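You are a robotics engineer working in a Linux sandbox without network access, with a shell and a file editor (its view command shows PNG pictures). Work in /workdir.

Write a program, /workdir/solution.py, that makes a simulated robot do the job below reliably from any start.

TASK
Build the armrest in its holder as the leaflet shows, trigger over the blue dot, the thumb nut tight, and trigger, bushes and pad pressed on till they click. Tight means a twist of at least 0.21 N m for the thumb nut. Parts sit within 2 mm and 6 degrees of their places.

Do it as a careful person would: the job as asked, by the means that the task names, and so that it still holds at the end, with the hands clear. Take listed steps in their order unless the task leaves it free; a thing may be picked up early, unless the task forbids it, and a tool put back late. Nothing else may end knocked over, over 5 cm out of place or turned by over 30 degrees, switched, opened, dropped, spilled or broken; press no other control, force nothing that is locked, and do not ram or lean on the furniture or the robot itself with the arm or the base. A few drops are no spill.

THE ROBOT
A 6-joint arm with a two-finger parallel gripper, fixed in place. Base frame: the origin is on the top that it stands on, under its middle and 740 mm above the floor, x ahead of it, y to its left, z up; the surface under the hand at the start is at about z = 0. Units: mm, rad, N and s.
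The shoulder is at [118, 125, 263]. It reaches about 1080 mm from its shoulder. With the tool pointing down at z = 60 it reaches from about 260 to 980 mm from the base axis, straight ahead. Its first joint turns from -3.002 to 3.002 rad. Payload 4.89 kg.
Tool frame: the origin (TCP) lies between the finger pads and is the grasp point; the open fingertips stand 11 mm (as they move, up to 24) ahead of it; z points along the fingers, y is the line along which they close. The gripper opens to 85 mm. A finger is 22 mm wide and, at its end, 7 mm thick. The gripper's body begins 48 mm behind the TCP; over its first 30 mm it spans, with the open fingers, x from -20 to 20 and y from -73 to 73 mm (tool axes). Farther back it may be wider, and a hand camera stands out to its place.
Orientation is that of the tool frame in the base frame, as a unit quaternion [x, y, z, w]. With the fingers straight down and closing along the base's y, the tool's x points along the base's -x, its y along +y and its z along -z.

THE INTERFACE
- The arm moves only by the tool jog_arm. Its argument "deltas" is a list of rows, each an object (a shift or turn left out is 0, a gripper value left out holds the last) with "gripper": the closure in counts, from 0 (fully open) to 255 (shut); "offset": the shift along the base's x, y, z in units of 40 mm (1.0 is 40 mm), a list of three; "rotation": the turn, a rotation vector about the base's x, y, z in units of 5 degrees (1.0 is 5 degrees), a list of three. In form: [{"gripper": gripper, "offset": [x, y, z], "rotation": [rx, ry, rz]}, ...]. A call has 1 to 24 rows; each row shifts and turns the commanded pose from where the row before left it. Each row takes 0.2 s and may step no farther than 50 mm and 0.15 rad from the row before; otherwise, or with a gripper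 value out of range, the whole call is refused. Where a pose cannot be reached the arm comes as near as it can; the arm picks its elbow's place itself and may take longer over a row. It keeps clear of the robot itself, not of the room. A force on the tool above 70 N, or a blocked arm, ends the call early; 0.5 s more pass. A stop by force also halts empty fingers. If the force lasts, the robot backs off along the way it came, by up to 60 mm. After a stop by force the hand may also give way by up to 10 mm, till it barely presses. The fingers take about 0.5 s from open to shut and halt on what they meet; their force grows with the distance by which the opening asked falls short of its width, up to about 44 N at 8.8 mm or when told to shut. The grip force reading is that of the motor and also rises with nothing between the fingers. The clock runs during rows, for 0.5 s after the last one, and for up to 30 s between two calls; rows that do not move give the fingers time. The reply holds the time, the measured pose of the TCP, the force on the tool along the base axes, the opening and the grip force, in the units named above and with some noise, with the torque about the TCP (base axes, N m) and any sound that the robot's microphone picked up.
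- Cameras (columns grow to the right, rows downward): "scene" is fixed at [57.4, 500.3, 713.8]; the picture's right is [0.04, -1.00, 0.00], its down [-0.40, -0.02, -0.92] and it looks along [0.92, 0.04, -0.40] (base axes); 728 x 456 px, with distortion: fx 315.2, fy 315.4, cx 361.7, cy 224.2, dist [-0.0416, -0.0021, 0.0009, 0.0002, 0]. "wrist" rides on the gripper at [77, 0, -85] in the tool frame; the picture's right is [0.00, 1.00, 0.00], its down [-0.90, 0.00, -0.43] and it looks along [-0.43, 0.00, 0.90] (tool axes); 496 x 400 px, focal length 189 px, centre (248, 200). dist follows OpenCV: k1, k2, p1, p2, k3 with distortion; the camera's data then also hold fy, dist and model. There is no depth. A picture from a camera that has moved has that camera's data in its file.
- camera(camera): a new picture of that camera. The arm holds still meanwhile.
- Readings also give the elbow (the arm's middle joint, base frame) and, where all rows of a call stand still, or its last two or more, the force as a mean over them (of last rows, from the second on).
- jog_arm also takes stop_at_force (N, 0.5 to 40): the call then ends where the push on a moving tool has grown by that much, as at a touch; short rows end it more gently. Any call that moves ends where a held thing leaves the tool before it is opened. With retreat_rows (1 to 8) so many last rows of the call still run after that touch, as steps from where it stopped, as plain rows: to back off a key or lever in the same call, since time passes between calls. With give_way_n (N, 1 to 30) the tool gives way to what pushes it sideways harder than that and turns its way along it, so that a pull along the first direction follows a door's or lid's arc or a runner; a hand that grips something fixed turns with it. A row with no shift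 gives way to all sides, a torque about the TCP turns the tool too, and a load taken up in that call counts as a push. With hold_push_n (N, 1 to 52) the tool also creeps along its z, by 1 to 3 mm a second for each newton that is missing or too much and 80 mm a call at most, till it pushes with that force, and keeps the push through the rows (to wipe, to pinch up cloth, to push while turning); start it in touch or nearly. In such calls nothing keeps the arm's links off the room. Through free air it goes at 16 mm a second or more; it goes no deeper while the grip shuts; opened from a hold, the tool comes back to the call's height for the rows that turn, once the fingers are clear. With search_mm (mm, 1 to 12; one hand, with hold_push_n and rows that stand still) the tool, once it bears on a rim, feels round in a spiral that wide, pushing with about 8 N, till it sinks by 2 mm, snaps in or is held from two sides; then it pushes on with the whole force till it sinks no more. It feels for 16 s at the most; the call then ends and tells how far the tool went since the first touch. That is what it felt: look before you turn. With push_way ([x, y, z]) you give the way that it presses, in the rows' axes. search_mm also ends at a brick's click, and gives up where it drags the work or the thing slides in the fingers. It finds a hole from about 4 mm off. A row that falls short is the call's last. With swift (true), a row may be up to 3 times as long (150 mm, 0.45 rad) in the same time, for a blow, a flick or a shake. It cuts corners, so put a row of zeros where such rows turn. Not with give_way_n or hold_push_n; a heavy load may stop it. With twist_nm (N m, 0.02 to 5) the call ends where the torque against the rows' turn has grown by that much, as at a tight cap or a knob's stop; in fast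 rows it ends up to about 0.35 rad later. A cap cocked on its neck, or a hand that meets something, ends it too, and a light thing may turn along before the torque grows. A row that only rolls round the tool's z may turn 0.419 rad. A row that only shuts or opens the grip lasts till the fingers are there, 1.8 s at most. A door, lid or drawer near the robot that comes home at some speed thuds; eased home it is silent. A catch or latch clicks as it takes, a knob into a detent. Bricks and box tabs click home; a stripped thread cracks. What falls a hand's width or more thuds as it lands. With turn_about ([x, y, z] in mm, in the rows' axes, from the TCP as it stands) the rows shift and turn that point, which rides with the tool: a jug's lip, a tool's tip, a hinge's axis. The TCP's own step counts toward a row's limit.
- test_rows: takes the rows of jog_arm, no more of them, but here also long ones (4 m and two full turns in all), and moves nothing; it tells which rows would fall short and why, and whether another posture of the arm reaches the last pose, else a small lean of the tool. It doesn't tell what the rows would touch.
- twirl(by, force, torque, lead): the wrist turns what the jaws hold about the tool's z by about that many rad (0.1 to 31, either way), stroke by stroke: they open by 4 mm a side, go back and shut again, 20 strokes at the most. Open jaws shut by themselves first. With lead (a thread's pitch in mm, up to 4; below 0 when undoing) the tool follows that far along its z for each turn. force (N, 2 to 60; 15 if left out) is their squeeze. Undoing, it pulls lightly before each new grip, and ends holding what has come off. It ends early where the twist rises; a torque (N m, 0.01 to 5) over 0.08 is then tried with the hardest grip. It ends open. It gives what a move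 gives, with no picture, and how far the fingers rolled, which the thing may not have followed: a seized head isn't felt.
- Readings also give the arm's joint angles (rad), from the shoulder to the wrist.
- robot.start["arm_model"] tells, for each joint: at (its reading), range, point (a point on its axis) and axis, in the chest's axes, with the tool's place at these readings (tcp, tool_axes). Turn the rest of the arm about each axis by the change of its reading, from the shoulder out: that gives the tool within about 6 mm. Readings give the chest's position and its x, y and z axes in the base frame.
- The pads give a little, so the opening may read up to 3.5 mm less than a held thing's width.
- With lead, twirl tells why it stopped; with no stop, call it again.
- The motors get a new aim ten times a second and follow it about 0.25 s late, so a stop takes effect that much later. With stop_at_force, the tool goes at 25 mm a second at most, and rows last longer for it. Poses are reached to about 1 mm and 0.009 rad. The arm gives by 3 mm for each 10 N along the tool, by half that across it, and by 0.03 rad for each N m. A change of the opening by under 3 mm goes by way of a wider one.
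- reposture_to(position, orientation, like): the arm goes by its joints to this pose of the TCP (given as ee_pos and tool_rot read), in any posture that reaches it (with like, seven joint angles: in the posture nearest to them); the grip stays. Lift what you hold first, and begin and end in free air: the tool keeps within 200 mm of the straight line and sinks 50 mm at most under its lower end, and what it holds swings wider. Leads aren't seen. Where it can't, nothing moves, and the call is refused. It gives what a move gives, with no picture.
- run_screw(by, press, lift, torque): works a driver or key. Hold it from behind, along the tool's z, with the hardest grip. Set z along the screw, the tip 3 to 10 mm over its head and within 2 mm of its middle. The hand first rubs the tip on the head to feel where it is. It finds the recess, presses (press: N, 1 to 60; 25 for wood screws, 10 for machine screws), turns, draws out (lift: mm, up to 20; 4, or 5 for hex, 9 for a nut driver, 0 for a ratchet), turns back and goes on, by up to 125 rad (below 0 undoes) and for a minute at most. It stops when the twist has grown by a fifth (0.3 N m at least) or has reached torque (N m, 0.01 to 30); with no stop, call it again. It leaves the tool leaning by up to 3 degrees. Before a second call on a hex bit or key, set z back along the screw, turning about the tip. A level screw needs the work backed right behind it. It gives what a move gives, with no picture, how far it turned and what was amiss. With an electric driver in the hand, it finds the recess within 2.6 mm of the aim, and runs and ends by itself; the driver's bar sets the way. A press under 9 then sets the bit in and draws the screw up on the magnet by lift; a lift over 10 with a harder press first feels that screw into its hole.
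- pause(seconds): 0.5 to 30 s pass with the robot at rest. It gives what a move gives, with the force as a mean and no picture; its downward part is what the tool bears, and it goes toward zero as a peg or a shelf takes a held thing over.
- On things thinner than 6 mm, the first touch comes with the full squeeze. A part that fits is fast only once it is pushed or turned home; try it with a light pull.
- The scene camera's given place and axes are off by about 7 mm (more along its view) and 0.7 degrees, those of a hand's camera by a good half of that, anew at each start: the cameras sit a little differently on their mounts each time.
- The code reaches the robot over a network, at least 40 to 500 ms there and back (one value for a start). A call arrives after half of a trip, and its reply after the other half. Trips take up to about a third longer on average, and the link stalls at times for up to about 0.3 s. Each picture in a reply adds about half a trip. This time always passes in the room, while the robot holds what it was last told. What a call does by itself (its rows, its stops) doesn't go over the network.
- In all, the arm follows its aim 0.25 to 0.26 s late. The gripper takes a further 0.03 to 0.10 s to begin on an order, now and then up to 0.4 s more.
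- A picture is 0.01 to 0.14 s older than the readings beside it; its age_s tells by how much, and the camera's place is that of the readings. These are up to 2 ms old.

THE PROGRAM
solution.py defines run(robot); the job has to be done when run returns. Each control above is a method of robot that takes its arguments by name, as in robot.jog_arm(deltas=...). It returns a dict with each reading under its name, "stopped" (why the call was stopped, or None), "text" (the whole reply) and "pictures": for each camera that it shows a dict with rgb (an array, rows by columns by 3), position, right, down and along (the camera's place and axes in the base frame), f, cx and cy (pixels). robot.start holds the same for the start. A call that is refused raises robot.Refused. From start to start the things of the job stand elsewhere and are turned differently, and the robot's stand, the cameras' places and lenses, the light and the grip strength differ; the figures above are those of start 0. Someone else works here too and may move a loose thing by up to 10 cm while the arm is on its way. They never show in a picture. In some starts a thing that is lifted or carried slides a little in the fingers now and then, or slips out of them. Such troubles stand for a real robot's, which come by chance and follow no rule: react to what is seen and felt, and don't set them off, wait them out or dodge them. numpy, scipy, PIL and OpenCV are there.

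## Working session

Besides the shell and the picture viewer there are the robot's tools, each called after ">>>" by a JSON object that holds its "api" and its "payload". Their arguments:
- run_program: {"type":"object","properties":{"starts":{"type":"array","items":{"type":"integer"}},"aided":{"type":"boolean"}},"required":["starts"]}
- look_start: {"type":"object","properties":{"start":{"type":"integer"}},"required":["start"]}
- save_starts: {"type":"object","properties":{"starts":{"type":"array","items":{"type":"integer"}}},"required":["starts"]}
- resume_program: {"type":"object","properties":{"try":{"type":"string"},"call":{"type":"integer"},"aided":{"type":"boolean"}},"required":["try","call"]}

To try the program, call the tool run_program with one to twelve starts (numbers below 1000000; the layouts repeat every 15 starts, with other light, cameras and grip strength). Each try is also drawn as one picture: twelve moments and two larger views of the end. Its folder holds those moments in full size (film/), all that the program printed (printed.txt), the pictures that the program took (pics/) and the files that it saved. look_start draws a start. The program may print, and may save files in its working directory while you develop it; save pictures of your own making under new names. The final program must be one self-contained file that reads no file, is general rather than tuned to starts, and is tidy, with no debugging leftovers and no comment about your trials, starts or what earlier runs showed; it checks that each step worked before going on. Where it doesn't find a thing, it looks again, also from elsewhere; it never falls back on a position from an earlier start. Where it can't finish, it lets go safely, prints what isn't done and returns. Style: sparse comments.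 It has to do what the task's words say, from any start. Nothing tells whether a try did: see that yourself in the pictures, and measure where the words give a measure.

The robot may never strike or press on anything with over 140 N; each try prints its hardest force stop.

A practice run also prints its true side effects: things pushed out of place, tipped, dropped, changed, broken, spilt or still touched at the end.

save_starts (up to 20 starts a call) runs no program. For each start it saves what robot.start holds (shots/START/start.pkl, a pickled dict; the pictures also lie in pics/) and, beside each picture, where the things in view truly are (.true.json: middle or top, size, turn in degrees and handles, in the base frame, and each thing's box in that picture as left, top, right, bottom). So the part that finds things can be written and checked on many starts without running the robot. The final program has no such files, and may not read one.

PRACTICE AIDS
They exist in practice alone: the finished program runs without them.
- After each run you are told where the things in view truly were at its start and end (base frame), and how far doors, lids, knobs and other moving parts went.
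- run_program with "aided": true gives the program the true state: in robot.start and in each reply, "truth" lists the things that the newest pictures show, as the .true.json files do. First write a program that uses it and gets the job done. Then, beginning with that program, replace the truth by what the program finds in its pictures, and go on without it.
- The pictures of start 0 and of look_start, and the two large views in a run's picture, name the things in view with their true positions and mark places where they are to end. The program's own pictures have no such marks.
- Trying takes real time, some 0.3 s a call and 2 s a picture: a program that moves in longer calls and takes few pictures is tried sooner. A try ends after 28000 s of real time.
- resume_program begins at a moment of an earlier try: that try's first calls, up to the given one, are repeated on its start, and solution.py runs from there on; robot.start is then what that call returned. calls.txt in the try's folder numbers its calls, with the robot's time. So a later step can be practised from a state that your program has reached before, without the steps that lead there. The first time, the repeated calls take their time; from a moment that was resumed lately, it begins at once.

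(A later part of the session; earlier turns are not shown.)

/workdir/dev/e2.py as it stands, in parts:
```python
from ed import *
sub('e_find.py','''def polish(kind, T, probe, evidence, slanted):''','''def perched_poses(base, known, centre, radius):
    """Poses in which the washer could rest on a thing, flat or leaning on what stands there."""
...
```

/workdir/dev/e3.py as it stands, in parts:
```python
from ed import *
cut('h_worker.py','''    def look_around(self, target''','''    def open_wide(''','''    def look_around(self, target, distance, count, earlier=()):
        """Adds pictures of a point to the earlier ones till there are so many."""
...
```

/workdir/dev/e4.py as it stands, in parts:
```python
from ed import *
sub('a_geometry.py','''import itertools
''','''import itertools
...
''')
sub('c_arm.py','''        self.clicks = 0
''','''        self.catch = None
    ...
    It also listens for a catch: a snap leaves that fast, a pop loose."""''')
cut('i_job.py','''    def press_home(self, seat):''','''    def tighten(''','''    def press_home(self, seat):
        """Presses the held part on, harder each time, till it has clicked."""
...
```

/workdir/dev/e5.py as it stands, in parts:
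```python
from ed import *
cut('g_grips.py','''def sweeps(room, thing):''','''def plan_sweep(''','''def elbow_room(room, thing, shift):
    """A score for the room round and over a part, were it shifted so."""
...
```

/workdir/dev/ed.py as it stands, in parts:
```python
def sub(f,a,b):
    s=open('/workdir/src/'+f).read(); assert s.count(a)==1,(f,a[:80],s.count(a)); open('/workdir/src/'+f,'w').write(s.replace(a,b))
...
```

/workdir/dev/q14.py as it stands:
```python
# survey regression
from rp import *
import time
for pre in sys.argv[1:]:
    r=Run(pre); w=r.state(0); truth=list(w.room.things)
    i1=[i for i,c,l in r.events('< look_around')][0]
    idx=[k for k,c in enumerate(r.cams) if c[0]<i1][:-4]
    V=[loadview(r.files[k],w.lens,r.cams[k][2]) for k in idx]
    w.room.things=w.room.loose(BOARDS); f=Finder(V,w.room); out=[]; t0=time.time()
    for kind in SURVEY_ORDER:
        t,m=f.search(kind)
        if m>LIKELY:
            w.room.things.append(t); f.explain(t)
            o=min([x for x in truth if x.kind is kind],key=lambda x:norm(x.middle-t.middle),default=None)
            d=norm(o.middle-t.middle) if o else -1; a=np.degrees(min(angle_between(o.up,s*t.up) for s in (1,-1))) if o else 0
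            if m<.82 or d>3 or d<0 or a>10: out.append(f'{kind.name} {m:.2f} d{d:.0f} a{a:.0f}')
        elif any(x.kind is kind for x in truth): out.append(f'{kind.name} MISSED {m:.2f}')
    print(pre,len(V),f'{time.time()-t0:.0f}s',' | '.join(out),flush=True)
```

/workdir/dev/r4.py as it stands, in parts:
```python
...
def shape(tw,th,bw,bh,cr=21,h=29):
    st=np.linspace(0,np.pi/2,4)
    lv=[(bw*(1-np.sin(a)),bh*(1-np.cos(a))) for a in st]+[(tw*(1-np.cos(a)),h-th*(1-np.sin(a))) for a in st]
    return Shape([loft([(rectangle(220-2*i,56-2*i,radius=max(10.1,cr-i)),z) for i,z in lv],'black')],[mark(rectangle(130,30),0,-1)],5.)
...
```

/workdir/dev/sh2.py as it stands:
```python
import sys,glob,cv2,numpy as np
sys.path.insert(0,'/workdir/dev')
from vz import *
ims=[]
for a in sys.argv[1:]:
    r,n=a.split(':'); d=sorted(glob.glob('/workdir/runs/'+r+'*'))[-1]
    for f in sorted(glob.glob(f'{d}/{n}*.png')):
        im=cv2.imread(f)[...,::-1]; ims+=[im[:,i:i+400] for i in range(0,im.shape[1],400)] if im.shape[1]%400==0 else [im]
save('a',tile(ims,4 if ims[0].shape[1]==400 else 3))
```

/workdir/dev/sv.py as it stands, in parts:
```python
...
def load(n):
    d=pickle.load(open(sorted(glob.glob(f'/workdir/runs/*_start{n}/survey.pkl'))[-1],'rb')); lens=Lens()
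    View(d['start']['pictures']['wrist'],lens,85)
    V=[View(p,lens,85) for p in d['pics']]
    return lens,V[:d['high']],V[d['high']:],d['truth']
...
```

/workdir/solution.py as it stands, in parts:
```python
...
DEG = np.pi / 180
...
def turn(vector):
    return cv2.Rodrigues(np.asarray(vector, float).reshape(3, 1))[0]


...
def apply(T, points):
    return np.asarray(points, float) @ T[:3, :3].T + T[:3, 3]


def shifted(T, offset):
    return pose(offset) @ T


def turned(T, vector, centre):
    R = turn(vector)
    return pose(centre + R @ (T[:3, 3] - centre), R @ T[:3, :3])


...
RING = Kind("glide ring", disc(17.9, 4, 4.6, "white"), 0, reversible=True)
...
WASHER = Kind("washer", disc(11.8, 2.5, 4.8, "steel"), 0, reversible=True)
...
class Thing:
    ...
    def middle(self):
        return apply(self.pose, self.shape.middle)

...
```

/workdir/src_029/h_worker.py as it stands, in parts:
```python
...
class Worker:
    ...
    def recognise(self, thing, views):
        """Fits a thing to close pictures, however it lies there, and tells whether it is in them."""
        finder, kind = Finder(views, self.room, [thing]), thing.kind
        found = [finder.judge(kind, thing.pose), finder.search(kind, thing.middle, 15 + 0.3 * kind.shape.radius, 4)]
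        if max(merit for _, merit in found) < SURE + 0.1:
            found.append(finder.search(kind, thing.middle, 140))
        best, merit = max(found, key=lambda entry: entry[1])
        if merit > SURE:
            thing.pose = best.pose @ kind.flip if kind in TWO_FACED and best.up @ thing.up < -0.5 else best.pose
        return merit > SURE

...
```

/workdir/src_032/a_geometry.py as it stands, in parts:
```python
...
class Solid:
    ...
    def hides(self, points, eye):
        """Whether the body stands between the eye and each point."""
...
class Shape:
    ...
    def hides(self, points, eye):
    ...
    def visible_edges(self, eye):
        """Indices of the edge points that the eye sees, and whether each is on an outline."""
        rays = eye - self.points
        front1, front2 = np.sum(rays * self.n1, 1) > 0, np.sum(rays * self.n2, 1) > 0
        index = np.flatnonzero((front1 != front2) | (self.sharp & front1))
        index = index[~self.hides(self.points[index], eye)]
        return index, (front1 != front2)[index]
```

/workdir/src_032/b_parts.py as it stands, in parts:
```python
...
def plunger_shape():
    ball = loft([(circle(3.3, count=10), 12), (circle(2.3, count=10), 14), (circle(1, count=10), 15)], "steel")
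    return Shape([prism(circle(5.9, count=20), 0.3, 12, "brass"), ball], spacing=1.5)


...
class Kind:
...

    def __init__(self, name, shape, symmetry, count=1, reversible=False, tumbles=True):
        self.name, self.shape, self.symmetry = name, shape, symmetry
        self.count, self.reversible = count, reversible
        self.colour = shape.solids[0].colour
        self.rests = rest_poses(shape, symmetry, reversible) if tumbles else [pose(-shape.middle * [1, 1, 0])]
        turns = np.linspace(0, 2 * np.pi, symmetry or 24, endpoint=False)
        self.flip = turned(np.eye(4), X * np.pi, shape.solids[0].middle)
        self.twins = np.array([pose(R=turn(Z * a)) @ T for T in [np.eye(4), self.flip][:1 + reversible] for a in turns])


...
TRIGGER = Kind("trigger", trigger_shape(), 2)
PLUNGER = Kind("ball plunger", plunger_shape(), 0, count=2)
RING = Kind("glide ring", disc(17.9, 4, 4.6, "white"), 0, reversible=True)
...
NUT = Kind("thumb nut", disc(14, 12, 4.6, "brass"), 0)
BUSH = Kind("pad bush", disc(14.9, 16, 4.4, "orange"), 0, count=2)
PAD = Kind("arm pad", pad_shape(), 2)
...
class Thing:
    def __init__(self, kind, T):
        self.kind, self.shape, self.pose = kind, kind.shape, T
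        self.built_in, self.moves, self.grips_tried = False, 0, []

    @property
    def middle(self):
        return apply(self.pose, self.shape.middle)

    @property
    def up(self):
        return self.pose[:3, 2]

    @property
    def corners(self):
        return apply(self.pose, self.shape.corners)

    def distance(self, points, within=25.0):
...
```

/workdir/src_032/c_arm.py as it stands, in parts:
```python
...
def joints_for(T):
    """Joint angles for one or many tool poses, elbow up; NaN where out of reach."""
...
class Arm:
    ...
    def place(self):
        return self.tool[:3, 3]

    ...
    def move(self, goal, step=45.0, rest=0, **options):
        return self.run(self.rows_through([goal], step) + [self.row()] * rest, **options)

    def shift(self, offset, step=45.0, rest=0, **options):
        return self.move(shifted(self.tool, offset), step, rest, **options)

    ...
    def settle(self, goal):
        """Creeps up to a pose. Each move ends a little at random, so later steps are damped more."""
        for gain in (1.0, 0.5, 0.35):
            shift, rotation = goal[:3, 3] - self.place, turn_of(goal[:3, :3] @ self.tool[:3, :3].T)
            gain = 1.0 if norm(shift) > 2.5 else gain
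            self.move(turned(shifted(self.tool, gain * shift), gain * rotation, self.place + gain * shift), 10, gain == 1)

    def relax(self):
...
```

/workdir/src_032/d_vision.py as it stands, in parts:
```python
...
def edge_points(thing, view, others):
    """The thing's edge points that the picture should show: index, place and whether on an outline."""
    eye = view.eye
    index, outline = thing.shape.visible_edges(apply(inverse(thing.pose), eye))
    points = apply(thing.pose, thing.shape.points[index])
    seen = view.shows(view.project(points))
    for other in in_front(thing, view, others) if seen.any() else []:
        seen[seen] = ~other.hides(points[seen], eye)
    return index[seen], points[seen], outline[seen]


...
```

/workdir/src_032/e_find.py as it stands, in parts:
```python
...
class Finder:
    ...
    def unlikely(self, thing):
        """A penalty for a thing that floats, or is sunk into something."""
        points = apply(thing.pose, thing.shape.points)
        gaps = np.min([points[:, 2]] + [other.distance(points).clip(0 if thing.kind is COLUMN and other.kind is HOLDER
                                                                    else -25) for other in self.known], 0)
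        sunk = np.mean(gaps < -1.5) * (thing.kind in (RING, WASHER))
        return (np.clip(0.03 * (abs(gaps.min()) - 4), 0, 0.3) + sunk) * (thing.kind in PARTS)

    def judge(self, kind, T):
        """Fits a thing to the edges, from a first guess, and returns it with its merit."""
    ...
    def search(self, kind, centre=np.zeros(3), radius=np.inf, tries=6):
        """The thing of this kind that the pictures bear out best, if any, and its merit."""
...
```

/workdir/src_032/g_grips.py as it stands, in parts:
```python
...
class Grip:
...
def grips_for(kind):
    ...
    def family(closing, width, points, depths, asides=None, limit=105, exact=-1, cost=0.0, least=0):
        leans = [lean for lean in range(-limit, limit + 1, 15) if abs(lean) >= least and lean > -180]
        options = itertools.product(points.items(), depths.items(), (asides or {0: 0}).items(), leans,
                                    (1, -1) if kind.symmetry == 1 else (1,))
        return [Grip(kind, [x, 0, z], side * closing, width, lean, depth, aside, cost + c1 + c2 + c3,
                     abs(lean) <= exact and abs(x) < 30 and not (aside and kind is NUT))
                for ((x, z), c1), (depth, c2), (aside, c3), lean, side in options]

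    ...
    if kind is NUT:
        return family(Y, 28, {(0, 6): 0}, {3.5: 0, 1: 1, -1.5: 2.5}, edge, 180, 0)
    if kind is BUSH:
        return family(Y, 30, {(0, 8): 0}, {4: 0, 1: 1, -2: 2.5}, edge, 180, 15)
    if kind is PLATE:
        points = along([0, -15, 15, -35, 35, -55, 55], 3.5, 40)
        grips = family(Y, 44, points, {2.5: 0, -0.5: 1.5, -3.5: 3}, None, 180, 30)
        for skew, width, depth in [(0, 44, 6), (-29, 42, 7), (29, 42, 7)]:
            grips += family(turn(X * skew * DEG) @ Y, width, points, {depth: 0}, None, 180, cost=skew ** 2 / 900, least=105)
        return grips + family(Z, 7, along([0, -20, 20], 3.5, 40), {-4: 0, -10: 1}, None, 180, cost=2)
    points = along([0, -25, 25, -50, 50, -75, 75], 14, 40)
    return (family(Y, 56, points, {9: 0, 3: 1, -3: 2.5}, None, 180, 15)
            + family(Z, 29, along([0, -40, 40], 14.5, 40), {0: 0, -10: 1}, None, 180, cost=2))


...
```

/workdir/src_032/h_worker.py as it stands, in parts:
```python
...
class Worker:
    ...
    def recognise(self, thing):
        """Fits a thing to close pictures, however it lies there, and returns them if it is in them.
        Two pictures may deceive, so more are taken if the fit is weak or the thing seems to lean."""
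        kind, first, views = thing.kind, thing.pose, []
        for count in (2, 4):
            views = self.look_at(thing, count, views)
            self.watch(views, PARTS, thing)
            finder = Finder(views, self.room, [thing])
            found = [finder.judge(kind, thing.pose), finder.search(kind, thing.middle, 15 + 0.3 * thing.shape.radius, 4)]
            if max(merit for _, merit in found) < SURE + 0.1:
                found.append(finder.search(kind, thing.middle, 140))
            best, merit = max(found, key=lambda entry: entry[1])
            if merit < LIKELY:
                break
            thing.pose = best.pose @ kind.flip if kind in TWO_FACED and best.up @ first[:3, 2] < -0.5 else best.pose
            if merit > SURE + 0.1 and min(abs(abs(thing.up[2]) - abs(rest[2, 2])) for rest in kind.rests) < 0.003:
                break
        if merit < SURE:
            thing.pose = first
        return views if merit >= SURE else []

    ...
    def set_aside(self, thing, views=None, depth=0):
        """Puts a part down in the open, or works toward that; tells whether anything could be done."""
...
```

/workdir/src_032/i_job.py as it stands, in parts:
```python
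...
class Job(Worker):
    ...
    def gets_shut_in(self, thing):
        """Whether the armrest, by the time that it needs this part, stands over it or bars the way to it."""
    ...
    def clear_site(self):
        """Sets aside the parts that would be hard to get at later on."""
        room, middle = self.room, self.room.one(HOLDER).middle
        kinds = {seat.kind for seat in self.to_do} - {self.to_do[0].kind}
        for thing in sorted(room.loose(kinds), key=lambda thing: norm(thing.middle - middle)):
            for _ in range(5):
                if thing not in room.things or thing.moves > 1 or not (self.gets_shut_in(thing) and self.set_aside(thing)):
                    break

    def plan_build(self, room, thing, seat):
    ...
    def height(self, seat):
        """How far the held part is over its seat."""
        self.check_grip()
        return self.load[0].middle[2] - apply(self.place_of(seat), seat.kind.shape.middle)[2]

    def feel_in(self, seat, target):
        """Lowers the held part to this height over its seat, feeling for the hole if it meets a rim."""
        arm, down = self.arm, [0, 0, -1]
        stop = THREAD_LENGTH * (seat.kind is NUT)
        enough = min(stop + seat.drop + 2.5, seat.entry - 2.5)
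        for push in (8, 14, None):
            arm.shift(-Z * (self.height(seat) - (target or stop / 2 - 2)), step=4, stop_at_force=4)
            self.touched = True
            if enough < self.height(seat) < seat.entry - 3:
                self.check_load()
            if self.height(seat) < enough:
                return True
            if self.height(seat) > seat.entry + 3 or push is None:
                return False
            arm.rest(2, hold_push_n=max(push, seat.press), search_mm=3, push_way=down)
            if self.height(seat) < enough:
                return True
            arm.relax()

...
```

```bash
cd /workdir/dev; python3 - <<'E'
from ed import *
sub('i_job.py','''        """Lowers the held part to this height over its seat, feeling for the hole if it meets a rim."""
        arm, down = self.arm, [0, 0, -1]
''','''        """Lowers the held part to this height over its seat, feeling for the hole if it meets a rim.
        The hand goes as low as if the part had not slid, since a slide may be misjudged."""
        arm, down = self.arm, [0, 0, -1]
''')
sub('i_job.py','''            arm.shift(-Z * (self.height(seat) - (target or stop / 2 - 2)), step=4, stop_at_force=4)
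''','''            slid = max(0, apply(arm.tool @ self.gripped, seat.kind.shape.middle)[2] - self.load[0].middle[2])
            arm.shift(-Z * (self.height(seat) + slid - (target or stop / 2 - 2)), step=4, stop_at_force=4)
''')
sub('e_find.py','''        sunk = np.mean(gaps < -1.5) * (thing.kind in (RING, WASHER))
''','''        sunk = np.mean(gaps < -1.5) * (thing.kind in (RING, WASHER)) + 0.3 * (points[:, 2].min() < -12)
''')
sub('c_arm.py','''            self.move(turned(shifted(self.tool, gain * shift), gain * rotation, self.place + gain * shift), 10, gain == 1)
''','''            nearer = shifted(turned(self.tool, gain * rotation, self.place), gain * shift)
            self.move(nearer, step=10, rest=int(gain == 1))
''')
sub('g_grips.py','''            grips += family(turn(X * skew * DEG) @ Y, width, points, {depth: 0}, None, 180, cost=skew ** 2 / 900, least=105)
''','''            closing = turn(X * skew * DEG) @ Y
            grips += family(closing, width, points, {depth: 0}, None, 180, cost=skew ** 2 / 900, least=105)
''')
sub('h_worker.py','''            found = [finder.judge(kind, thing.pose), finder.search(kind, thing.middle, 15 + 0.3 * thing.shape.radius, 4)]
''','''            found = [finder.judge(kind, thing.pose), finder.search(kind, thing.middle, 15 + 0.3 * kind.shape.radius, 4)]
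''')
sub('i_job.py','''                if thing not in room.things or thing.moves > 1 or not (self.gets_shut_in(thing) and self.set_aside(thing)):
                    break
''','''                wanted = thing in room.things and thing.moves < 2 and self.gets_shut_in(thing)
                if not (wanted and self.set_aside(thing)):
                    break
''')
E
awk 'length>120{print FILENAME": "FNR": "length}' ../src/*.py; ./mk.sh; cd ..; python3 -m pyflakes solution.py 2>&1 | head; python3 - <<'E'
import re,ast
s=open('/workdir/solution.py').read()
t=ast.parse(s)
names=set()
for n in ast.walk(t):
    if isinstance(n,(ast.FunctionDef,ast.ClassDef)): names.add(n.name)
for n in t.body:
    if isinstance(n,ast.Assign):
        for x in ast.walk(n.targets[0]):
            if isinstance(x,ast.Name): names.add(x.id)
for n in ast.walk(t):
    if isinstance(n,ast.Attribute) and isinstance(n.ctx,ast.Store): names.add(n.attr)
print([n for n in sorted(names) if len(re.findall(r'\b'+n+r'\b',s))<2])
# attributes that are stored but never read
st={n.attr for n in ast.walk(t) if isinstance(n,ast.Attribute) and isinstance(n.ctx,ast.Store)}
ld={n.attr for n in ast.walk(t) if isinstance(n,ast.Attribute) and isinstance(n.ctx,ast.Load)}
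print(st-ld)
fn={n.name for n in ast.walk(t) if isinstance(n,ast.FunctionDef)}
used=ld|{n.id for n in ast.walk(t) if isinstance(n,ast.Name) and isinstance(n.ctx,ast.Load)}
print(fn-used)
for f in ast.walk(t):
    if isinstance(f,ast.FunctionDef):
        loads={n.id for n in ast.walk(f) if isinstance(n,ast.Name) and isinstance(n.ctx,ast.Load)}
        stores={n.id for n in ast.walk(f) if isinstance(n,ast.Name) and isinstance(n.ctx,ast.Store)}|{a.arg for a in f.args.args}
        u=stores-loads-{'_','self'}
        if u: print(f.name,u)
E
```

```text
python3.13: No module named pyflakes
[]
{'torque', 'outline'}
set()
explain {'mask'}
```

```bash
cd /workdir; grep -n "\.count\b\|\.joints\b\|\.keep\b\|\.torque\b\|\.outline\b\|visible_edges\|edge_points\|\.rgb\b\|\.dim\b\|\.warm\b" solution.py | cut -c1-140; grep -n "visible_edges\|edge_points\|\.torque\|\.joints\|\.count\b" dev/harness.py dev/run1.py dev/rp.py dev/q3.py dev/q14.py dev/sh2.py; cat dev/harness.py
```

```text
166:        self.keep = ~seam
167:        rows = rows[self.keep]
189:    def visible_edges(self, eye):
315:        self.count, self.reversible = count, reversible
542:        self.force, self.torque = np.array(reply.get("mean force", reply["ft_force"])), np.array(reply["torque"])
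675:        self.rgb, self.f, self.lens = picture["rgb"], picture["f"], lens
677:        self.size = np.array(self.rgb.shape[1::-1])
681:        self.smooth = cv2.GaussianBlur(self.rgb.astype(np.float32), (0, 0), 0.6)
682:        self.hand = np.zeros(self.rgb.shape[:2], np.uint8)
687:        self.dim, self.warm = tints[..., 2] < -0.6, tints[..., 1] > 0.4
739:def edge_points(thing, view, others):
742:    index, outline = thing.shape.visible_edges(apply(inverse(thing.pose), eye))
773:        self.index, points, self.outline = edge_points(thing, view, others)
774:        self.count = len(points)
775:        if self.count:
819:                for match in (m for m in matches[i] if m.count):
836:        if match.count:
931:            dim = np.concatenate([values[shown] for values, shown in (seen_at(v, v.dim, strip) for v in views)])
1127:        index, points, _ = edge_points(thing, view, known)
1179:        (warm, shown), ray = seen_at(view, view.warm, points), view.eye - points[0]
2581:            if self.goes[seat] > 30 or troubles.count(trouble) > (3 if self.lost_at else 7):
dev/harness.py:74:            _,P,_o=edge_points(t,v,others)


# ======== dev harness
import pickle as _pk, time as _tm, os as _os, re as _re, traceback as _tb, io as _io
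_KINDS={k.name:k for k in PARTS+[HOLDER,PARTS_BOARD,SLEEVE_BOARD,LEAFLET,TIN,CARTON,STAND]}
_LOG=[None]
def log(*a):
    if _LOG[0] is None: _LOG[0]=open('log.txt','a')
    with np.printoptions(precision=2,suppress=True,linewidth=200): print(*a,file=_LOG[0],flush=True)
_CAP=2700
class TimeUp(BaseException): pass
class Logged:
    def __init__(s,robot,n=0):
        s._r=robot; s.start=robot.start; s.Refused=robot.Refused; s.n=n; s.truth=robot.start.get('truth')
    def __getattr__(s,name):
        f=getattr(s._r,name)
        def call(**k):
            o=f(**k); s.n+=1
            if (o.get('clock') or 0)>_CAP: raise TimeUp()
            if o.get('truth'): s.truth=o['truth']
            if name=='camera': log(f'#{s.n} camera',k['camera']); return o
            d=k.get('deltas'); a={x:(np.round(v,2).tolist() if not isinstance(v,str) else v) for x,v in k.items() if x!='deltas'}
            ds='' if d is None else f"{len(d)}r d={np.round(40*np.sum([r.get('offset',[0,0,0]) for r in d],0),1).tolist()} g{d[-1].get('gripper')}"
            extra=' | '.join(l for l in o['text'].split('\n') if l.strip() and l!=o.get('stopped') and not _re.match(r'\s*(clock|joints allow|stopped in|ee_pos|tool_rot|ft_force|torque|width|grasp_force|joint angles|elbow|chest|truth)',l))
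            log(f"#{s.n} {name if name!='jog_arm' else ''} {ds} {a or ''} -> t{o.get('clock')} p{o.get('ee_pos')} F{o.get('ft_force')} w{o.get('width')} gf{o.get('grasp_force')} {'STOP '+str(o['stopped'])[:70] if o.get('stopped') else ''} | {extra[:400]}")
            return o
        return call
class _P(_pk.Pickler):
    def persistent_id(s,o):
        if isinstance(o,Kind): return 'K'+o.name
        if isinstance(o,Shape):
            for k in _KINDS.values():
                if k.shape is o: return 'S'+k.name
        if isinstance(o,Logged): return 'R'
    def reducer_override(s,o):
        if type(o).__name__ in globals() and type(o) is globals()[type(o).__name__] and hasattr(o,'__dict__') and not isinstance(o,type) and type(o).__module__==Thing.__module__:
            return (dict,([('__cls__',type(o).__name__)],),None,None,iter(o.__dict__.items()))
        return NotImplemented
def _revive(o,memo):
    if id(o) in memo: return memo[id(o)]
    if isinstance(o,dict) and '__cls__' in o:
        r=object.__new__(globals()[o['__cls__']]); memo[id(o)]=r
        for k,v in o.items():
            if k!='__cls__': setattr(r,k,_revive(v,memo))
        if isinstance(r,Thing): r.grips_tried=[]
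        return r
    if isinstance(o,list):
        r=[]; memo[id(o)]=r; r+=[_revive(v,memo) for v in o]; return r
    if isinstance(o,tuple): return tuple(_revive(v,memo) for v in o)
    if isinstance(o,dict): return {k:_revive(v,memo) for k,v in o.items()}
    return o
def dump(o,name):
    with open(name,'wb') as f: _P(f).dump(o)
def undump(name,robot=None):
    class U(_pk.Unpickler):
        def persistent_load(s,i): return robot if i=='R' else _KINDS[i[1:]] if i[0]=='K' else _KINDS[i[1:]].shape
    raw=U(open(name,'rb')).load()
    return _revive(raw,{})
def checkpoint(w,tag):
    n=w.arm.robot.n; r=w.arm.reply; w.arm.reply={k:v for k,v in r.items() if k!='pictures'}
    dump(w,f'ck_{n}.pkl'); log(f'==== checkpoint {tag} after call {n}  cpu {_tm.process_time():.0f}')
def restore(path,robot):
    n=int(_re.search(r'ck_(\d+)',path).group(1)); L=Logged(robot,n); w=undump(path,L)
    if 'ee_pos' in robot.start: w.arm.note(robot.start)
    return w
def pp(T):
    return f"{np.round(T[:3,3],2).tolist()} up{np.round(np.degrees(T[:2,2]),1).tolist()}{'+' if T[2,2]>0 else '-'} yaw{np.degrees(np.arctan2(T[1,0],T[0,0])):.1f}"
def overlay(things,views,name,others=(),scale=3,half=70):
    ims=[]
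    for v in views:
        c=v.project(things[0].middle); r=int(max(half/2,things[0].shape.radius*v.f/norm(v.eye-things[0].middle)*1.2+8)); sc=400/(2*r)
        M=np.array([[sc,0,200-sc*c[0]],[0,sc,200-sc*c[1]]]); im=cv2.warpAffine(v.rgb,M,(400,400),flags=cv2.INTER_CUBIC)
        for t in things:
            _,P,_o=edge_points(t,v,others)
            for p in (v.project(P) if len(P) else []): cv2.circle(im,tuple(np.round((p*sc+M[:,2])*8).astype(int)),6,(255,0,0) if t is things[0] else (255,255,0),-1,cv2.LINE_AA,3)
        ims.append(im)
    cv2.imwrite(name+'.png',np.hstack(ims)[...,::-1])
```

```bash
cd /workdir/dev; python3 - <<'E'
from ed import *
sub('a_geometry.py','''        self.keep = ~seam
        rows = rows[self.keep]
''','''        rows = rows[~seam]
''')
sub('a_geometry.py','''        """Indices of the edge points that the eye sees, and whether each is on an outline."""''','''        """Indices of the edge points that the eye sees."""''')
sub('a_geometry.py','''        index = index[~self.hides(self.points[index], eye)]
        return index, (front1 != front2)[index]
''','''        return index[~self.hides(self.points[index], eye)]
''')
sub('d_vision.py','''should show: index, place and whether on an outline."""''','''should show, by index and by place."""''')
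sub('d_vision.py','''    index, outline = thing.shape''','''    index = thing.shape''')
sub('d_vision.py','''    return index[seen], points[seen], outline[seen]''','''    return index[seen], points[seen]''')
sub('d_vision.py','''self.index, points, self.outline = ''','''self.index, points = ''')
sub('e_find.py','''index, points, _ = edge_points''','''index, points = edge_points''')
sub('../dev/harness.py','''_,P,_o=edge_points''','''_,P=edge_points''')
sub('c_arm.py','''        self.force, self.torque = np.array(reply.get("mean force", reply["ft_force"])), np.array(reply["torque"])
''','''        self.force = np.array(reply.get("mean force", reply["ft_force"]))
''')
sub('c_arm.py','''    @property
    def joints(self):
        return joints_for(self.tool)

''','')
sub('b_parts.py','''symmetry, count=1, reversible=False, tumbles=True):
        self.name, self.shape, self.symmetry = name, shape, symmetry
        self.count, self.reversible = count, reversible
''','''symmetry, reversible=False, tumbles=True):
        self.name, self.shape, self.symmetry, self.reversible = name, shape, symmetry, reversible
''')
sub('b_parts.py','''plunger_shape(), 0, count=2)''','''plunger_shape(), 0)''')
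sub('b_parts.py','''"orange"), 0, count=2)''','''"orange"), 0)''')
E
./mkd.sh; head -12 ../runs/032_start74/calls.txt | cut -c1-200; grep -c snap ../runs/032_start74/calls.txt; timeout 400 python3 q3.py 20 2>&1 | tail -3;  timeout 300 python3 q14.py 032_start74 2>&1 | tail -4
```

```text
1 0.9 s jog_arm
2 2.5 s jog_arm
3 2.6 s camera
4 4.6 s jog_arm
5 4.7 s camera
6 8.4 s jog_arm
7 8.8 s camera
8 11.2 s jog_arm
9 11.3 s camera
10 16.8 s jog_arm
11 17.0 s camera
12 20.4 s jog_arm
0
5 24s aside(thumb nut c0 [ -10. -705.    0.]) aside(arm pad c1 [ 109. -614.    0.]) column:0 sleeve:1 trigger:0 ball pl:1 ball pl:1 glide r:1 swivel :1 washer:1 thumb n:0 pad bus:0 pad bus:0 arm pad:0
032_start74 14 38s 
```

>>> {"api": "run_program", "payload": {"starts": [50,52,53,84,85,105,92,88,87,96,94,93]}}

```text
start 50: the program ran to its end; ended at 1023 s after 528 calls; force stops 0; side effects: none; picture: runs/033_start50/film.png
truly, at the start (base frame, mm): armrest column middle [480.0, -241.0, 60.0], turned 35.0 degrees; armrest sleeve middle [441.0, -20.0, 68.0], turned 59.0 degrees; ball plunger middle [394.0, -742.0, 20.0], turned 135.0 degrees; ball plunger middle [422.0, -311.0, 8.0], turned 88.0 degrees; glide ring middle [292.0, -727.0, 26.0], turned -85.0 degrees; swivel plate middle [445.0, -492.0, 20.0], turned 95.0 degrees; steel washer middle [351.0, -541.0, 25.0], turned -85.0 degrees; height trigger middle [541.0, -622.0, 22.0], turned 144.0 degrees; thumb nut middle [331.0, -343.0, 14.0], turned 43.0 degrees; pad bush middle [473.0, -724.0, 20.0], turned 173.0 degrees; pad bush middle [202.0, -500.0, 8.0], turned 123.0 degrees; soft arm pad middle [270.0, -184.0, 27.0], turned 103.0 degrees; leaflet middle [662.0, -314.0, 133.0], turned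 -92.0 degrees; sleeve board middle [363.0, -100.0, 19.0], turned -90.0 degrees
truly, at the end (base frame, mm): armrest sleeve middle [290.0, -316.0, 113.0], turned -91.0 degrees; soft arm pad middle [290.0, -340.0, 170.0], turned 88.0 degrees; small parts board middle [364.0, -631.0, 15.0], turned -85.0 degrees; sleeve board middle [363.0, -100.0, 19.0], turned -90.0 degrees
column@313 sleeve@389 trigger@440 ball plunger@483 ball plunger@529 glide ring@574 swivel plate@626 washer@669 thumb nut@864 pad bush@909 pad bush@955 arm pad@1022 The armrest is built.
cpu 127

start 52: the program ran to its end; ended at 1435 s after 524 calls; force stops 0; side effects: none; picture: runs/033_start52/film.png
truly, at the start (base frame, mm): armrest column middle [819.0, -277.0, 72.0], turned -148.0 degrees; armrest sleeve middle [703.0, -420.0, 56.0], turned 156.0 degrees; ball plunger middle [217.0, -379.0, 20.0], turned -62.0 degrees; ball plunger middle [530.0, -364.0, 8.0], turned 13.0 degrees; glide ring middle [170.0, -260.0, 26.0], turned -180.0 degrees; swivel plate middle [428.0, -398.0, 9.0], turned 108.0 degrees; steel washer middle [350.0, -335.0, 25.0], turned -180.0 degrees; height trigger middle [398.0, -197.0, 22.0], turned 15.0 degrees; thumb nut middle [594.0, -312.0, 6.0], turned 109.0 degrees; pad bush middle [418.0, -256.0, 8.0], turned 164.0 degrees; pad bush middle [314.0, -227.0, 20.0], turned 57.0 degrees; soft arm pad middle [818.0, -118.0, 23.0], turned 46.0 degrees
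truly, at the end (base frame, mm): armrest column middle [435.0, -225.0, 46.0], turned 157.0 degrees; armrest sleeve middle [703.0, -420.0, 56.0], turned 156.0 degrees; ball plunger middle [217.0, -379.0, 20.0], turned -62.0 degrees; ball plunger middle [530.0, -364.0, 8.0], turned 13.0 degrees; glide ring middle [169.0, -260.0, 26.0], turned -180.0 degrees; swivel plate middle [428.0, -398.0, 9.0], turned 108.0 degrees; steel washer middle [350.0, -335.0, 25.0], turned -180.0 degrees; height trigger middle [398.0, -197.0, 22.0], turned 15.0 degrees; thumb nut middle [594.0, -312.0, 6.0], turned 109.0 degrees; pad bush middle [516.0, 116.0, 8.0], turned 165.0 degrees; pad bush middle [313.0, -227.0, 20.0], turned 58.0 degrees; soft arm pad middle [818.0, -118.0, 23.0], turned 46.0 degrees; small parts board middle [259.0, -340.0, 15.0], turned -180.0 degrees; leaflet middle [386.0, -597.0, 133.0], turned -178.0 degrees
Stopped: the column is not to be found. Not built in: column, sleeve, trigger, ball plunger, ball plunger, glide ring, swivel plate, washer, thumb nut, pad bush, pad bush, arm pad
cpu 610

start 53: the program ran to its end; ended at 977 s after 497 calls; force stops 0; side effects: none; picture: runs/033_start53/film.png
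truly, at the start (base frame, mm): armrest column middle [842.0, 360.0, 72.0], turned 50.0 degrees; armrest sleeve middle [880.0, 251.0, 68.0], turned -145.0 degrees; ball plunger middle [364.0, -259.0, 8.0], turned 115.0 degrees; ball plunger middle [587.0, -155.0, 8.0], turned 115.0 degrees; glide ring middle [323.0, -153.0, 26.0], turned -130.0 degrees; swivel plate middle [650.0, 19.0, 9.0], turned -61.0 degrees; steel washer middle [495.0, -62.0, 25.0], turned -130.0 degrees; height trigger middle [277.0, -33.0, 22.0], turned 30.0 degrees; thumb nut middle [406.0, 92.0, 6.0], turned -102.0 degrees; pad bush middle [363.0, -121.0, 23.0], turned -119.0 degrees; pad bush middle [411.0, -283.0, 16.0], turned -7.0 degrees; soft arm pad middle [672.0, 366.0, 21.0], turned 52.0 degrees; small parts board middle [442.0, -135.0, 15.0], turned -130.0 degrees; leaflet middle [799.0, -150.0, 133.0], turned -133.0 degrees
truly, at the end (base frame, mm): armrest column middle [530.0, 120.0, 68.0], turned 44.0 degrees; armrest sleeve middle [547.0, 136.0, 113.0], turned -136.0 degrees; swivel plate middle [530.0, 120.0, 157.0], turned 43.0 degrees; soft arm pad middle [530.0, 120.0, 170.0], turned 43.0 degrees; sleeve board middle [773.0, 264.0, 19.0], turned -122.0 degrees; small parts board middle [442.0, -135.0, 15.0], turned -130.0 degrees; leaflet middle [799.0, -150.0, 133.0], turned -133.0 degrees
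column@158 sleeve@231 trigger@308 ball plunger@370 ball plunger@444 glide ring@488 swivel plate@531 washer@574 thumb nut@809 pad bush@868 pad bush@929 arm pad@976 The armrest is built.
cpu 114

start 84: the program ran to its end; ended at 1001 s after 475 calls; force stops 0; side effects: none; picture: runs/033_start84/film.png
truly, at the start (base frame, mm): armrest column middle [856.0, -43.0, 60.0], turned -119.0 degrees; armrest sleeve middle [1052.0, -147.0, 68.0], turned 137.0 degrees; ball plunger middle [643.0, 117.0, 20.0], turned -17.0 degrees; ball plunger middle [712.0, -19.0, 8.0], turned 14.0 degrees; glide ring middle [473.0, 124.0, 26.0], turned 167.0 degrees; swivel plate middle [437.0, -58.0, 21.0], turned 137.0 degrees; steel washer middle [632.0, 11.0, 25.0], turned 167.0 degrees; height trigger middle [769.0, -22.0, 22.0], turned 165.0 degrees; thumb nut middle [556.0, -24.0, 18.0], turned 69.0 degrees; pad bush middle [862.0, 18.0, 16.0], turned -151.0 degrees; pad bush middle [630.0, -193.0, 8.0], turned -133.0 degrees; soft arm pad middle [1035.0, 149.0, 15.0], turned -166.0 degrees; small parts board middle [543.0, 26.0, 15.0], turned 167.0 degrees; grease tin middle [370.0, -330.0, 36.0], turned 180.0 degrees
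truly, at the end (base frame, mm): armrest column middle [810.0, 60.0, 68.0], turned -180.0 degrees; armrest sleeve middle [834.0, 60.0, 113.0], turned -179.0 degrees; soft arm pad middle [810.0, 60.0, 170.0], turned -179.0 degrees; small parts board middle [543.0, 26.0, 15.0], turned 167.0 degrees; sleeve board middle [1044.0, -84.0, 19.0], turned -172.0 degrees; leaflet middle [810.0, -329.0, 133.0], turned 180.0 degrees
column@262 sleeve@325 trigger@373 ball plunger@431 ball plunger@502 glide ring@551 swivel plate@601 washer@647 thumb nut@847 pad bush@898 pad bush@947 arm pad@999 The armrest is built.
cpu 96

start 85: the program ran to its end; ended at 1036 s after 538 calls; force stops 0; side effects: none; picture: runs/033_start85/film.png
truly, at the start (base frame, mm): armrest column middle [1088.0, 96.0, 72.0], turned 7.0 degrees; armrest sleeve middle [856.0, 142.0, 56.0], turned 4.0 degrees; ball plunger middle [827.0, 22.0, 16.0], turned 7.0 degrees; ball plunger middle [725.0, -125.0, 8.0], turned -13.0 degrees; glide ring middle [468.0, 7.0, 26.0], turned -177.0 degrees; swivel plate middle [877.0, -75.0, 9.0], turned -96.0 degrees; steel washer middle [652.0, -58.0, 25.0], turned -177.0 degrees; height trigger middle [430.0, -78.0, 22.0], turned 170.0 degrees; thumb nut middle [754.0, 7.0, 11.0], turned -96.0 degrees; pad bush middle [394.0, -23.0, 8.0], turned 165.0 degrees; pad bush middle [621.0, 115.0, 8.0], turned -154.0 degrees; soft arm pad middle [1031.0, 225.0, 24.0], turned 101.0 degrees; small parts board middle [563.0, -68.0, 15.0], turned -177.0 degrees; leaflet middle [785.0, -325.0, 133.0], turned 177.0 degrees; grease tin middle [370.0, -330.0, 36.0], turned 180.0 degrees
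truly, at the end (base frame, mm): armrest column middle [810.0, 60.0, 68.0], turned 1.0 degrees; armrest sleeve middle [833.0, 60.0, 113.0], turned -179.0 degrees; swivel plate middle [810.0, 60.0, 157.0], turned 180.0 degrees; soft arm pad middle [810.0, 60.0, 170.0], turned 180.0 degrees; sleeve board middle [1084.0, 92.0, 19.0], turned -170.0 degrees; small parts board middle [563.0, -68.0, 15.0], turned -177.0 degrees; leaflet middle [785.0, -325.0, 133.0], turned 177.0 degrees
column@305 sleeve@392 trigger@433 ball plunger@494 ball plunger@538 glide ring@595 swivel plate@638 washer@678 thumb nut@898 pad bush@938 pad bush@979 arm pad@1035 The armrest is built.
cpu 131

start 105: the program ran to its end; ended at 1599 s after 833 calls; force stops 0; side effects: none; picture: runs/033_start105/film.png
truly, at the start (base frame, mm): armrest column middle [901.0, -75.0, 60.0], turned 26.0 degrees; armrest sleeve middle [1112.0, 74.0, 68.0], turned -68.0 degrees; ball plunger middle [732.0, 157.0, 8.0], turned 80.0 degrees; ball plunger middle [724.0, 32.0, 20.0], turned -9.0 degrees; glide ring middle [504.0, 111.0, 26.0], turned -176.0 degrees; swivel plate middle [722.0, -80.0, 17.0], turned -176.0 degrees; steel washer middle [689.0, 49.0, 25.0], turned -176.0 degrees; height trigger middle [603.0, 164.0, 22.0], turned -91.0 degrees; thumb nut middle [731.0, 216.0, 13.0], turned -147.0 degrees; pad bush middle [498.0, -84.0, 20.0], turned -13.0 degrees; pad bush middle [687.0, 221.0, 8.0], turned 150.0 degrees; soft arm pad middle [909.0, 195.0, 24.0], turned -75.0 degrees; small parts board middle [600.0, 38.0, 15.0], turned -176.0 degrees; grease tin middle [370.0, -230.0, 36.0], turned 180.0 degrees
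truly, at the end (base frame, mm): armrest column middle [810.0, 160.0, 68.0], turned 0.0 degrees; armrest sleeve middle [834.0, 160.0, 113.0], turned -180.0 degrees; soft arm pad middle [810.0, 159.0, 170.0], turned -180.0 degrees; sleeve board middle [1048.0, 109.0, 19.0], turned -175.0 degrees; small parts board middle [602.0, 37.0, 15.0], turned -176.0 degrees; leaflet middle [788.0, -231.0, 133.0], turned -180.0 degrees
column@549 sleeve@626 trigger@668 ball plunger@772 ball plunger@863 glide ring@903 swivel plate@944 washer@984 thumb nut@1302 pad bush@1347 pad bush@1386 arm pad@1598 The armrest is built.
cpu 229

start 92: the program ran to its end; ended at 1278 s after 567 calls; force stops 0; side effects: none; picture: runs/033_start92/film.png
truly, at the start (base frame, mm): armrest column middle [810.0, 75.0, 11.0], turned 86.0 degrees; armrest sleeve middle [908.0, 149.0, 69.0], turned -158.0 degrees; ball plunger middle [718.0, 108.0, 8.0], turned 42.0 degrees; ball plunger middle [684.0, 202.0, 8.0], turned -35.0 degrees; glide ring middle [448.0, 93.0, 26.0], turned -171.0 degrees; swivel plate middle [790.0, -83.0, 9.0], turned -173.0 degrees; steel washer middle [637.0, 48.0, 25.0], turned -171.0 degrees; height trigger middle [545.0, -54.0, 34.0], turned -23.0 degrees; thumb nut middle [754.0, 153.0, 14.0], turned 81.0 degrees; pad bush middle [488.0, 211.0, 8.0], turned -2.0 degrees; pad bush middle [730.0, 45.0, 8.0], turned -127.0 degrees; soft arm pad middle [1077.0, 294.0, 23.0], turned -41.0 degrees; grease tin middle [370.0, -230.0, 36.0], turned 180.0 degrees; small parts board middle [549.0, 28.0, 15.0], turned -171.0 degrees; leaflet middle [897.0, -230.0, 133.0], turned -179.0 degrees
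truly, at the end (base frame, mm): armrest column middle [810.0, 160.0, 68.0], turned 0.0 degrees; armrest sleeve middle [833.0, 161.0, 113.0], turned -180.0 degrees; swivel plate middle [809.0, 161.0, 157.0], turned -180.0 degrees; soft arm pad middle [809.0, 161.0, 170.0], turned 0.0 degrees; sleeve board middle [1030.0, 151.0, 19.0], turned 177.0 degrees; small parts board middle [549.0, 28.0, 15.0], turned -171.0 degrees; leaflet middle [897.0, -230.0, 133.0], turned -179.0 degrees
column@533 sleeve@598 trigger@651 ball plunger@710 ball plunger@760 glide ring@811 swivel plate@864 washer@914 thumb nut@1118 pad bush@1174 pad bush@1224 arm pad@1276 The armrest is built.
cpu 130

start 88: the program ran to its end; ended at 1181 s after 622 calls; force stops 0; side effects: none; picture: runs/033_start88/film.png
truly, at the start (base frame, mm): armrest column middle [803.0, 78.0, 60.0], turned -130.0 degrees; armrest sleeve middle [1121.0, 136.0, 68.0], turned -78.0 degrees; ball plunger middle [547.0, 75.0, 20.0], turned 171.0 degrees; ball plunger middle [626.0, 79.0, 20.0], turned -110.0 degrees; glide ring middle [499.0, 214.0, 26.0], turned 175.0 degrees; swivel plate middle [911.0, 49.0, 9.0], turned 83.0 degrees; steel washer middle [672.0, 124.0, 25.0], turned 175.0 degrees; height trigger middle [450.0, 231.0, 22.0], turned 37.0 degrees; thumb nut middle [910.0, 212.0, 12.0], turned -33.0 degrees; pad bush middle [734.0, 180.0, 8.0], turned -121.0 degrees; pad bush middle [576.0, 263.0, 8.0], turned -104.0 degrees; soft arm pad middle [811.0, 331.0, 19.0], turned -178.0 degrees; grease tin middle [420.0, -130.0, 36.0], turned 180.0 degrees; small parts board middle [582.0, 127.0, 15.0], turned 175.0 degrees; leaflet middle [860.0, -129.0, 133.0], turned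 180.0 degrees
truly, at the end (base frame, mm): armrest column middle [860.0, 260.0, 68.0], turned 180.0 degrees; armrest sleeve middle [884.0, 260.0, 113.0], turned 180.0 degrees; soft arm pad middle [861.0, 260.0, 170.0], turned 180.0 degrees; sleeve board middle [1122.0, 214.0, 19.0], turned -180.0 degrees; small parts board middle [582.0, 128.0, 15.0], turned 175.0 degrees; leaflet middle [860.0, -129.0, 133.0], turned 180.0 degrees
column@283 sleeve@336 trigger@384 ball plunger@450 ball plunger@514 glide ring@556 swivel plate@603 washer@645 thumb nut@846 pad bush@885 pad bush@928 arm pad@1180 The armrest is built.
cpu 109

start 87: the program ran to its end; ended at 924 s after 476 calls; force stops 0; side effects: none; picture: runs/033_start87/film.png
truly, at the start (base frame, mm): armrest column middle [1097.0, 166.0, 72.0], turned 85.0 degrees; armrest sleeve middle [810.0, 91.0, 56.0], turned 55.0 degrees; ball plunger middle [555.0, -21.0, 20.0], turned -61.0 degrees; glide ring middle [497.0, 172.0, 26.0], turned 178.0 degrees; swivel plate middle [660.0, 268.0, 9.0], turned -60.0 degrees; steel washer middle [674.0, 91.0, 25.0], turned 178.0 degrees; height trigger middle [612.0, 138.0, 34.0], turned -180.0 degrees; pad bush middle [494.0, 296.0, 8.0], turned -73.0 degrees; pad bush middle [505.0, 224.0, 8.0], turned 172.0 degrees; soft arm pad middle [1038.0, 311.0, 21.0], turned -163.0 degrees
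truly, at the end (base frame, mm): armrest column middle [810.0, 210.0, 68.0], turned -1.0 degrees; armrest sleeve middle [833.0, 209.0, 113.0], turned 179.0 degrees; soft arm pad middle [810.0, 209.0, 170.0], turned 179.0 degrees; small parts board middle [584.0, 89.0, 15.0], turned 178.0 degrees; sleeve board middle [1066.0, 165.0, 19.0], turned -176.0 degrees; leaflet middle [717.0, -147.0, 133.0], turned -180.0 degrees
column@260 sleeve@317 trigger@361 ball plunger@410 ball plunger@458 glide ring@501 swivel plate@545 washer@588 thumb nut@782 pad bush@831 pad bush@876 arm pad@923 The armrest is built.
cpu 94

start 96: the program ran to its end; ended at 991 s after 483 calls; force stops 0; side effects: none; picture: runs/033_start96/film.png
truly, at the start (base frame, mm): armrest column middle [967.0, 56.0, 11.0], turned 17.0 degrees; armrest sleeve middle [1065.0, 170.0, 68.0], turned 148.0 degrees; ball plunger middle [714.0, -19.0, 8.0], turned 103.0 degrees; ball plunger middle [772.0, 290.0, 8.0], turned 159.0 degrees; glide ring middle [473.0, 157.0, 26.0], turned 174.0 degrees; swivel plate middle [677.0, 225.0, 16.0], turned -88.0 degrees; steel washer middle [645.0, 65.0, 25.0], turned 174.0 degrees; height trigger middle [459.0, 250.0, 22.0], turned 10.0 degrees; thumb nut middle [828.0, 2.0, 6.0], turned 13.0 degrees; pad bush middle [807.0, 133.0, 8.0], turned -29.0 degrees; pad bush middle [527.0, 54.0, 20.0], turned -119.0 degrees; soft arm pad middle [1012.0, 414.0, 23.0], turned 66.0 degrees
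truly, at the end (base frame, mm): armrest column middle [810.0, 210.0, 68.0], turned -180.0 degrees; armrest sleeve middle [833.0, 210.0, 113.0], turned -179.0 degrees; soft arm pad middle [810.0, 209.0, 170.0], turned 2.0 degrees; sleeve board middle [1039.0, 265.0, 19.0], turned -168.0 degrees; small parts board middle [555.0, 69.0, 15.0], turned 174.0 degrees; leaflet middle [823.0, -181.0, 133.0], turned 179.0 degrees
column@272 sleeve@342 trigger@389 ball plunger@457 ball plunger@503 glide ring@547 swivel plate@607 washer@650 thumb nut@844 pad bush@894 pad bush@943 arm pad@990 The armrest is built.
cpu 97

start 94: the program ran to its end; ended at 1172 s after 538 calls; force stops 0; side effects: none; picture: runs/033_start94/film.png
truly, at the start (base frame, mm): armrest column middle [820.0, -634.0, 60.0], turned -104.0 degrees; armrest sleeve middle [681.0, -459.0, 56.0], turned -2.0 degrees; ball plunger middle [361.0, -244.0, 8.0], turned 72.0 degrees; glide ring middle [528.0, -72.0, 26.0], turned 139.0 degrees; swivel plate middle [648.0, -78.0, 15.0], turned -61.0 degrees; height trigger middle [464.0, -184.0, 34.0], turned -172.0 degrees; thumb nut middle [856.0, -390.0, 6.0], turned 85.0 degrees; pad bush middle [556.0, -511.0, 8.0], turned 120.0 degrees; pad bush middle [547.0, -171.0, 20.0], turned 129.0 degrees; soft arm pad middle [1012.0, -412.0, 23.0], turned 69.0 degrees; grease tin middle [170.0, -354.0, 36.0], turned 135.0 degrees; leaflet middle [430.0, -588.0, 133.0], turned 133.0 degrees
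truly, at the end (base frame, mm): armrest sleeve middle [773.0, -405.0, 113.0], turned 135.0 degrees; soft arm pad middle [756.0, -388.0, 170.0], turned -45.0 degrees; sleeve board middle [962.0, -571.0, 19.0], turned 143.0 degrees; small parts board middle [543.0, -192.0, 15.0], turned 139.0 degrees; leaflet middle [430.0, -588.0, 133.0], turned 133.0 degrees
column@310 sleeve@364 trigger@419 ball plunger@544 ball plunger@595 glide ring@645 swivel plate@712 washer@758 thumb nut@1008 pad bush@1064 pad bush@1116 arm pad@1170 The armrest is built.
cpu 107

start 93: the program ran to its end; ended at 1187 s after 626 calls; force stops 0; side effects: none; picture: runs/033_start93/film.png
truly, at the start (base frame, mm): armrest column middle [770.0, 138.0, 72.0], turned 152.0 degrees; armrest sleeve middle [930.0, 196.0, 68.0], turned 66.0 degrees; ball plunger middle [547.0, 99.0, 16.0], turned 140.0 degrees; ball plunger middle [491.0, 96.0, 16.0], turned 115.0 degrees; glide ring middle [329.0, -139.0, 26.0], turned -140.0 degrees; swivel plate middle [586.0, 56.0, 9.0], turned -141.0 degrees; steel washer middle [515.0, -81.0, 25.0], turned -140.0 degrees; height trigger middle [574.0, 259.0, 22.0], turned -82.0 degrees; thumb nut middle [563.0, -145.0, 18.0], turned 145.0 degrees; pad bush middle [394.0, -269.0, 20.0], turned 29.0 degrees; pad bush middle [213.0, -125.0, 8.0], turned 49.0 degrees; soft arm pad middle [709.0, 329.0, 23.0], turned 170.0 degrees; leaflet middle [751.0, -197.0, 133.0], turned -135.0 degrees; small parts board middle [449.0, -143.0, 15.0], turned -140.0 degrees; grease tin middle [495.0, -467.0, 36.0], turned -135.0 degrees
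truly, at the end (base frame, mm): armrest column middle [530.0, 120.0, 68.0], turned 44.0 degrees; armrest sleeve middle [548.0, 136.0, 113.0], turned -136.0 degrees; swivel plate middle [531.0, 120.0, 157.0], turned -136.0 degrees; height trigger middle [588.0, 176.0, 132.0], turned 44.0 degrees; soft arm pad middle [531.0, 120.0, 170.0], turned -136.0 degrees; sleeve board middle [834.0, 234.0, 19.0], turned -124.0 degrees; small parts board middle [449.0, -143.0, 15.0], turned -140.0 degrees
column@443 sleeve@500 trigger@556 ball plunger@600 ball plunger@646 glide ring@689 swivel plate@769 washer@814 thumb nut@1012 pad bush@1098 pad bush@1142 arm pad@1186 The armrest is built.
cpu 121
```

```bash
cd /workdir; [ -d src_033 ] || cp -r src src_033; for s in 50 52 53 84 85 105 92 88 87 96 94 93; do echo "== $s: $(grep -o -i "heard:[^|]*\|left the tool\|rose to the torque asked for *|\|try_step SETBACK.*\|BUG.*" runs/033_start$s/log.txt | sed 's/try_step SETBACK//; s/ *$//' | cut -c1-70 | sort | uniq -c | sort -rn | tr -s ' ' | tr '\n' ';')"; done
```

```text
== 50:  4 heard: snap; 1 rose to the torque asked for |; 1 left the tool; 1 heard: thud; 1 the column slipped out of the fingers;
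== 52:  4 the column is not to be found; 2 the column is not where it was;
== 53:  4 heard: snap; 1 rose to the torque asked for |;
== 84:  4 heard: snap; 1 rose to the torque asked for |;
== 85:  4 heard: snap; 1 rose to the torque asked for |;
== 105:  4 heard: snap; 3 left the tool; 2 the arm pad slipped out of the fingers; 1 rose to the torque asked for |; 1 heard: thud; 1 the thumb nut does not catch; 1 the sleeve slipped out of the fingers; 1 the column slipped out of the fingers;
== 92:  4 heard: snap; 1 rose to the torque asked for |;
== 88:  4 heard: snap; 1 rose to the torque asked for |; 1 left the tool; 1 heard: thud; 1 the arm pad slipped out of the fingers; 1 the arm pad does not go into its place;
== 87:  4 heard: snap; 1 rose to the torque asked for |;
== 96:  4 heard: snap; 1 rose to the torque asked for |;
== 94:  4 heard: snap; 1 rose to the torque asked for |; 1 left the tool; 1 heard: thud; 1 the ball plunger slipped out of the fingers;
== 93:  4 heard: snap; 3 left the tool; 2 the column slipped out of the fingers; 1 rose to the torque asked for |; 1 heard: thud; 1 the swivel plate slipped out of the fingers; 1 the fingers met something on the way to the ball plunger;
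```

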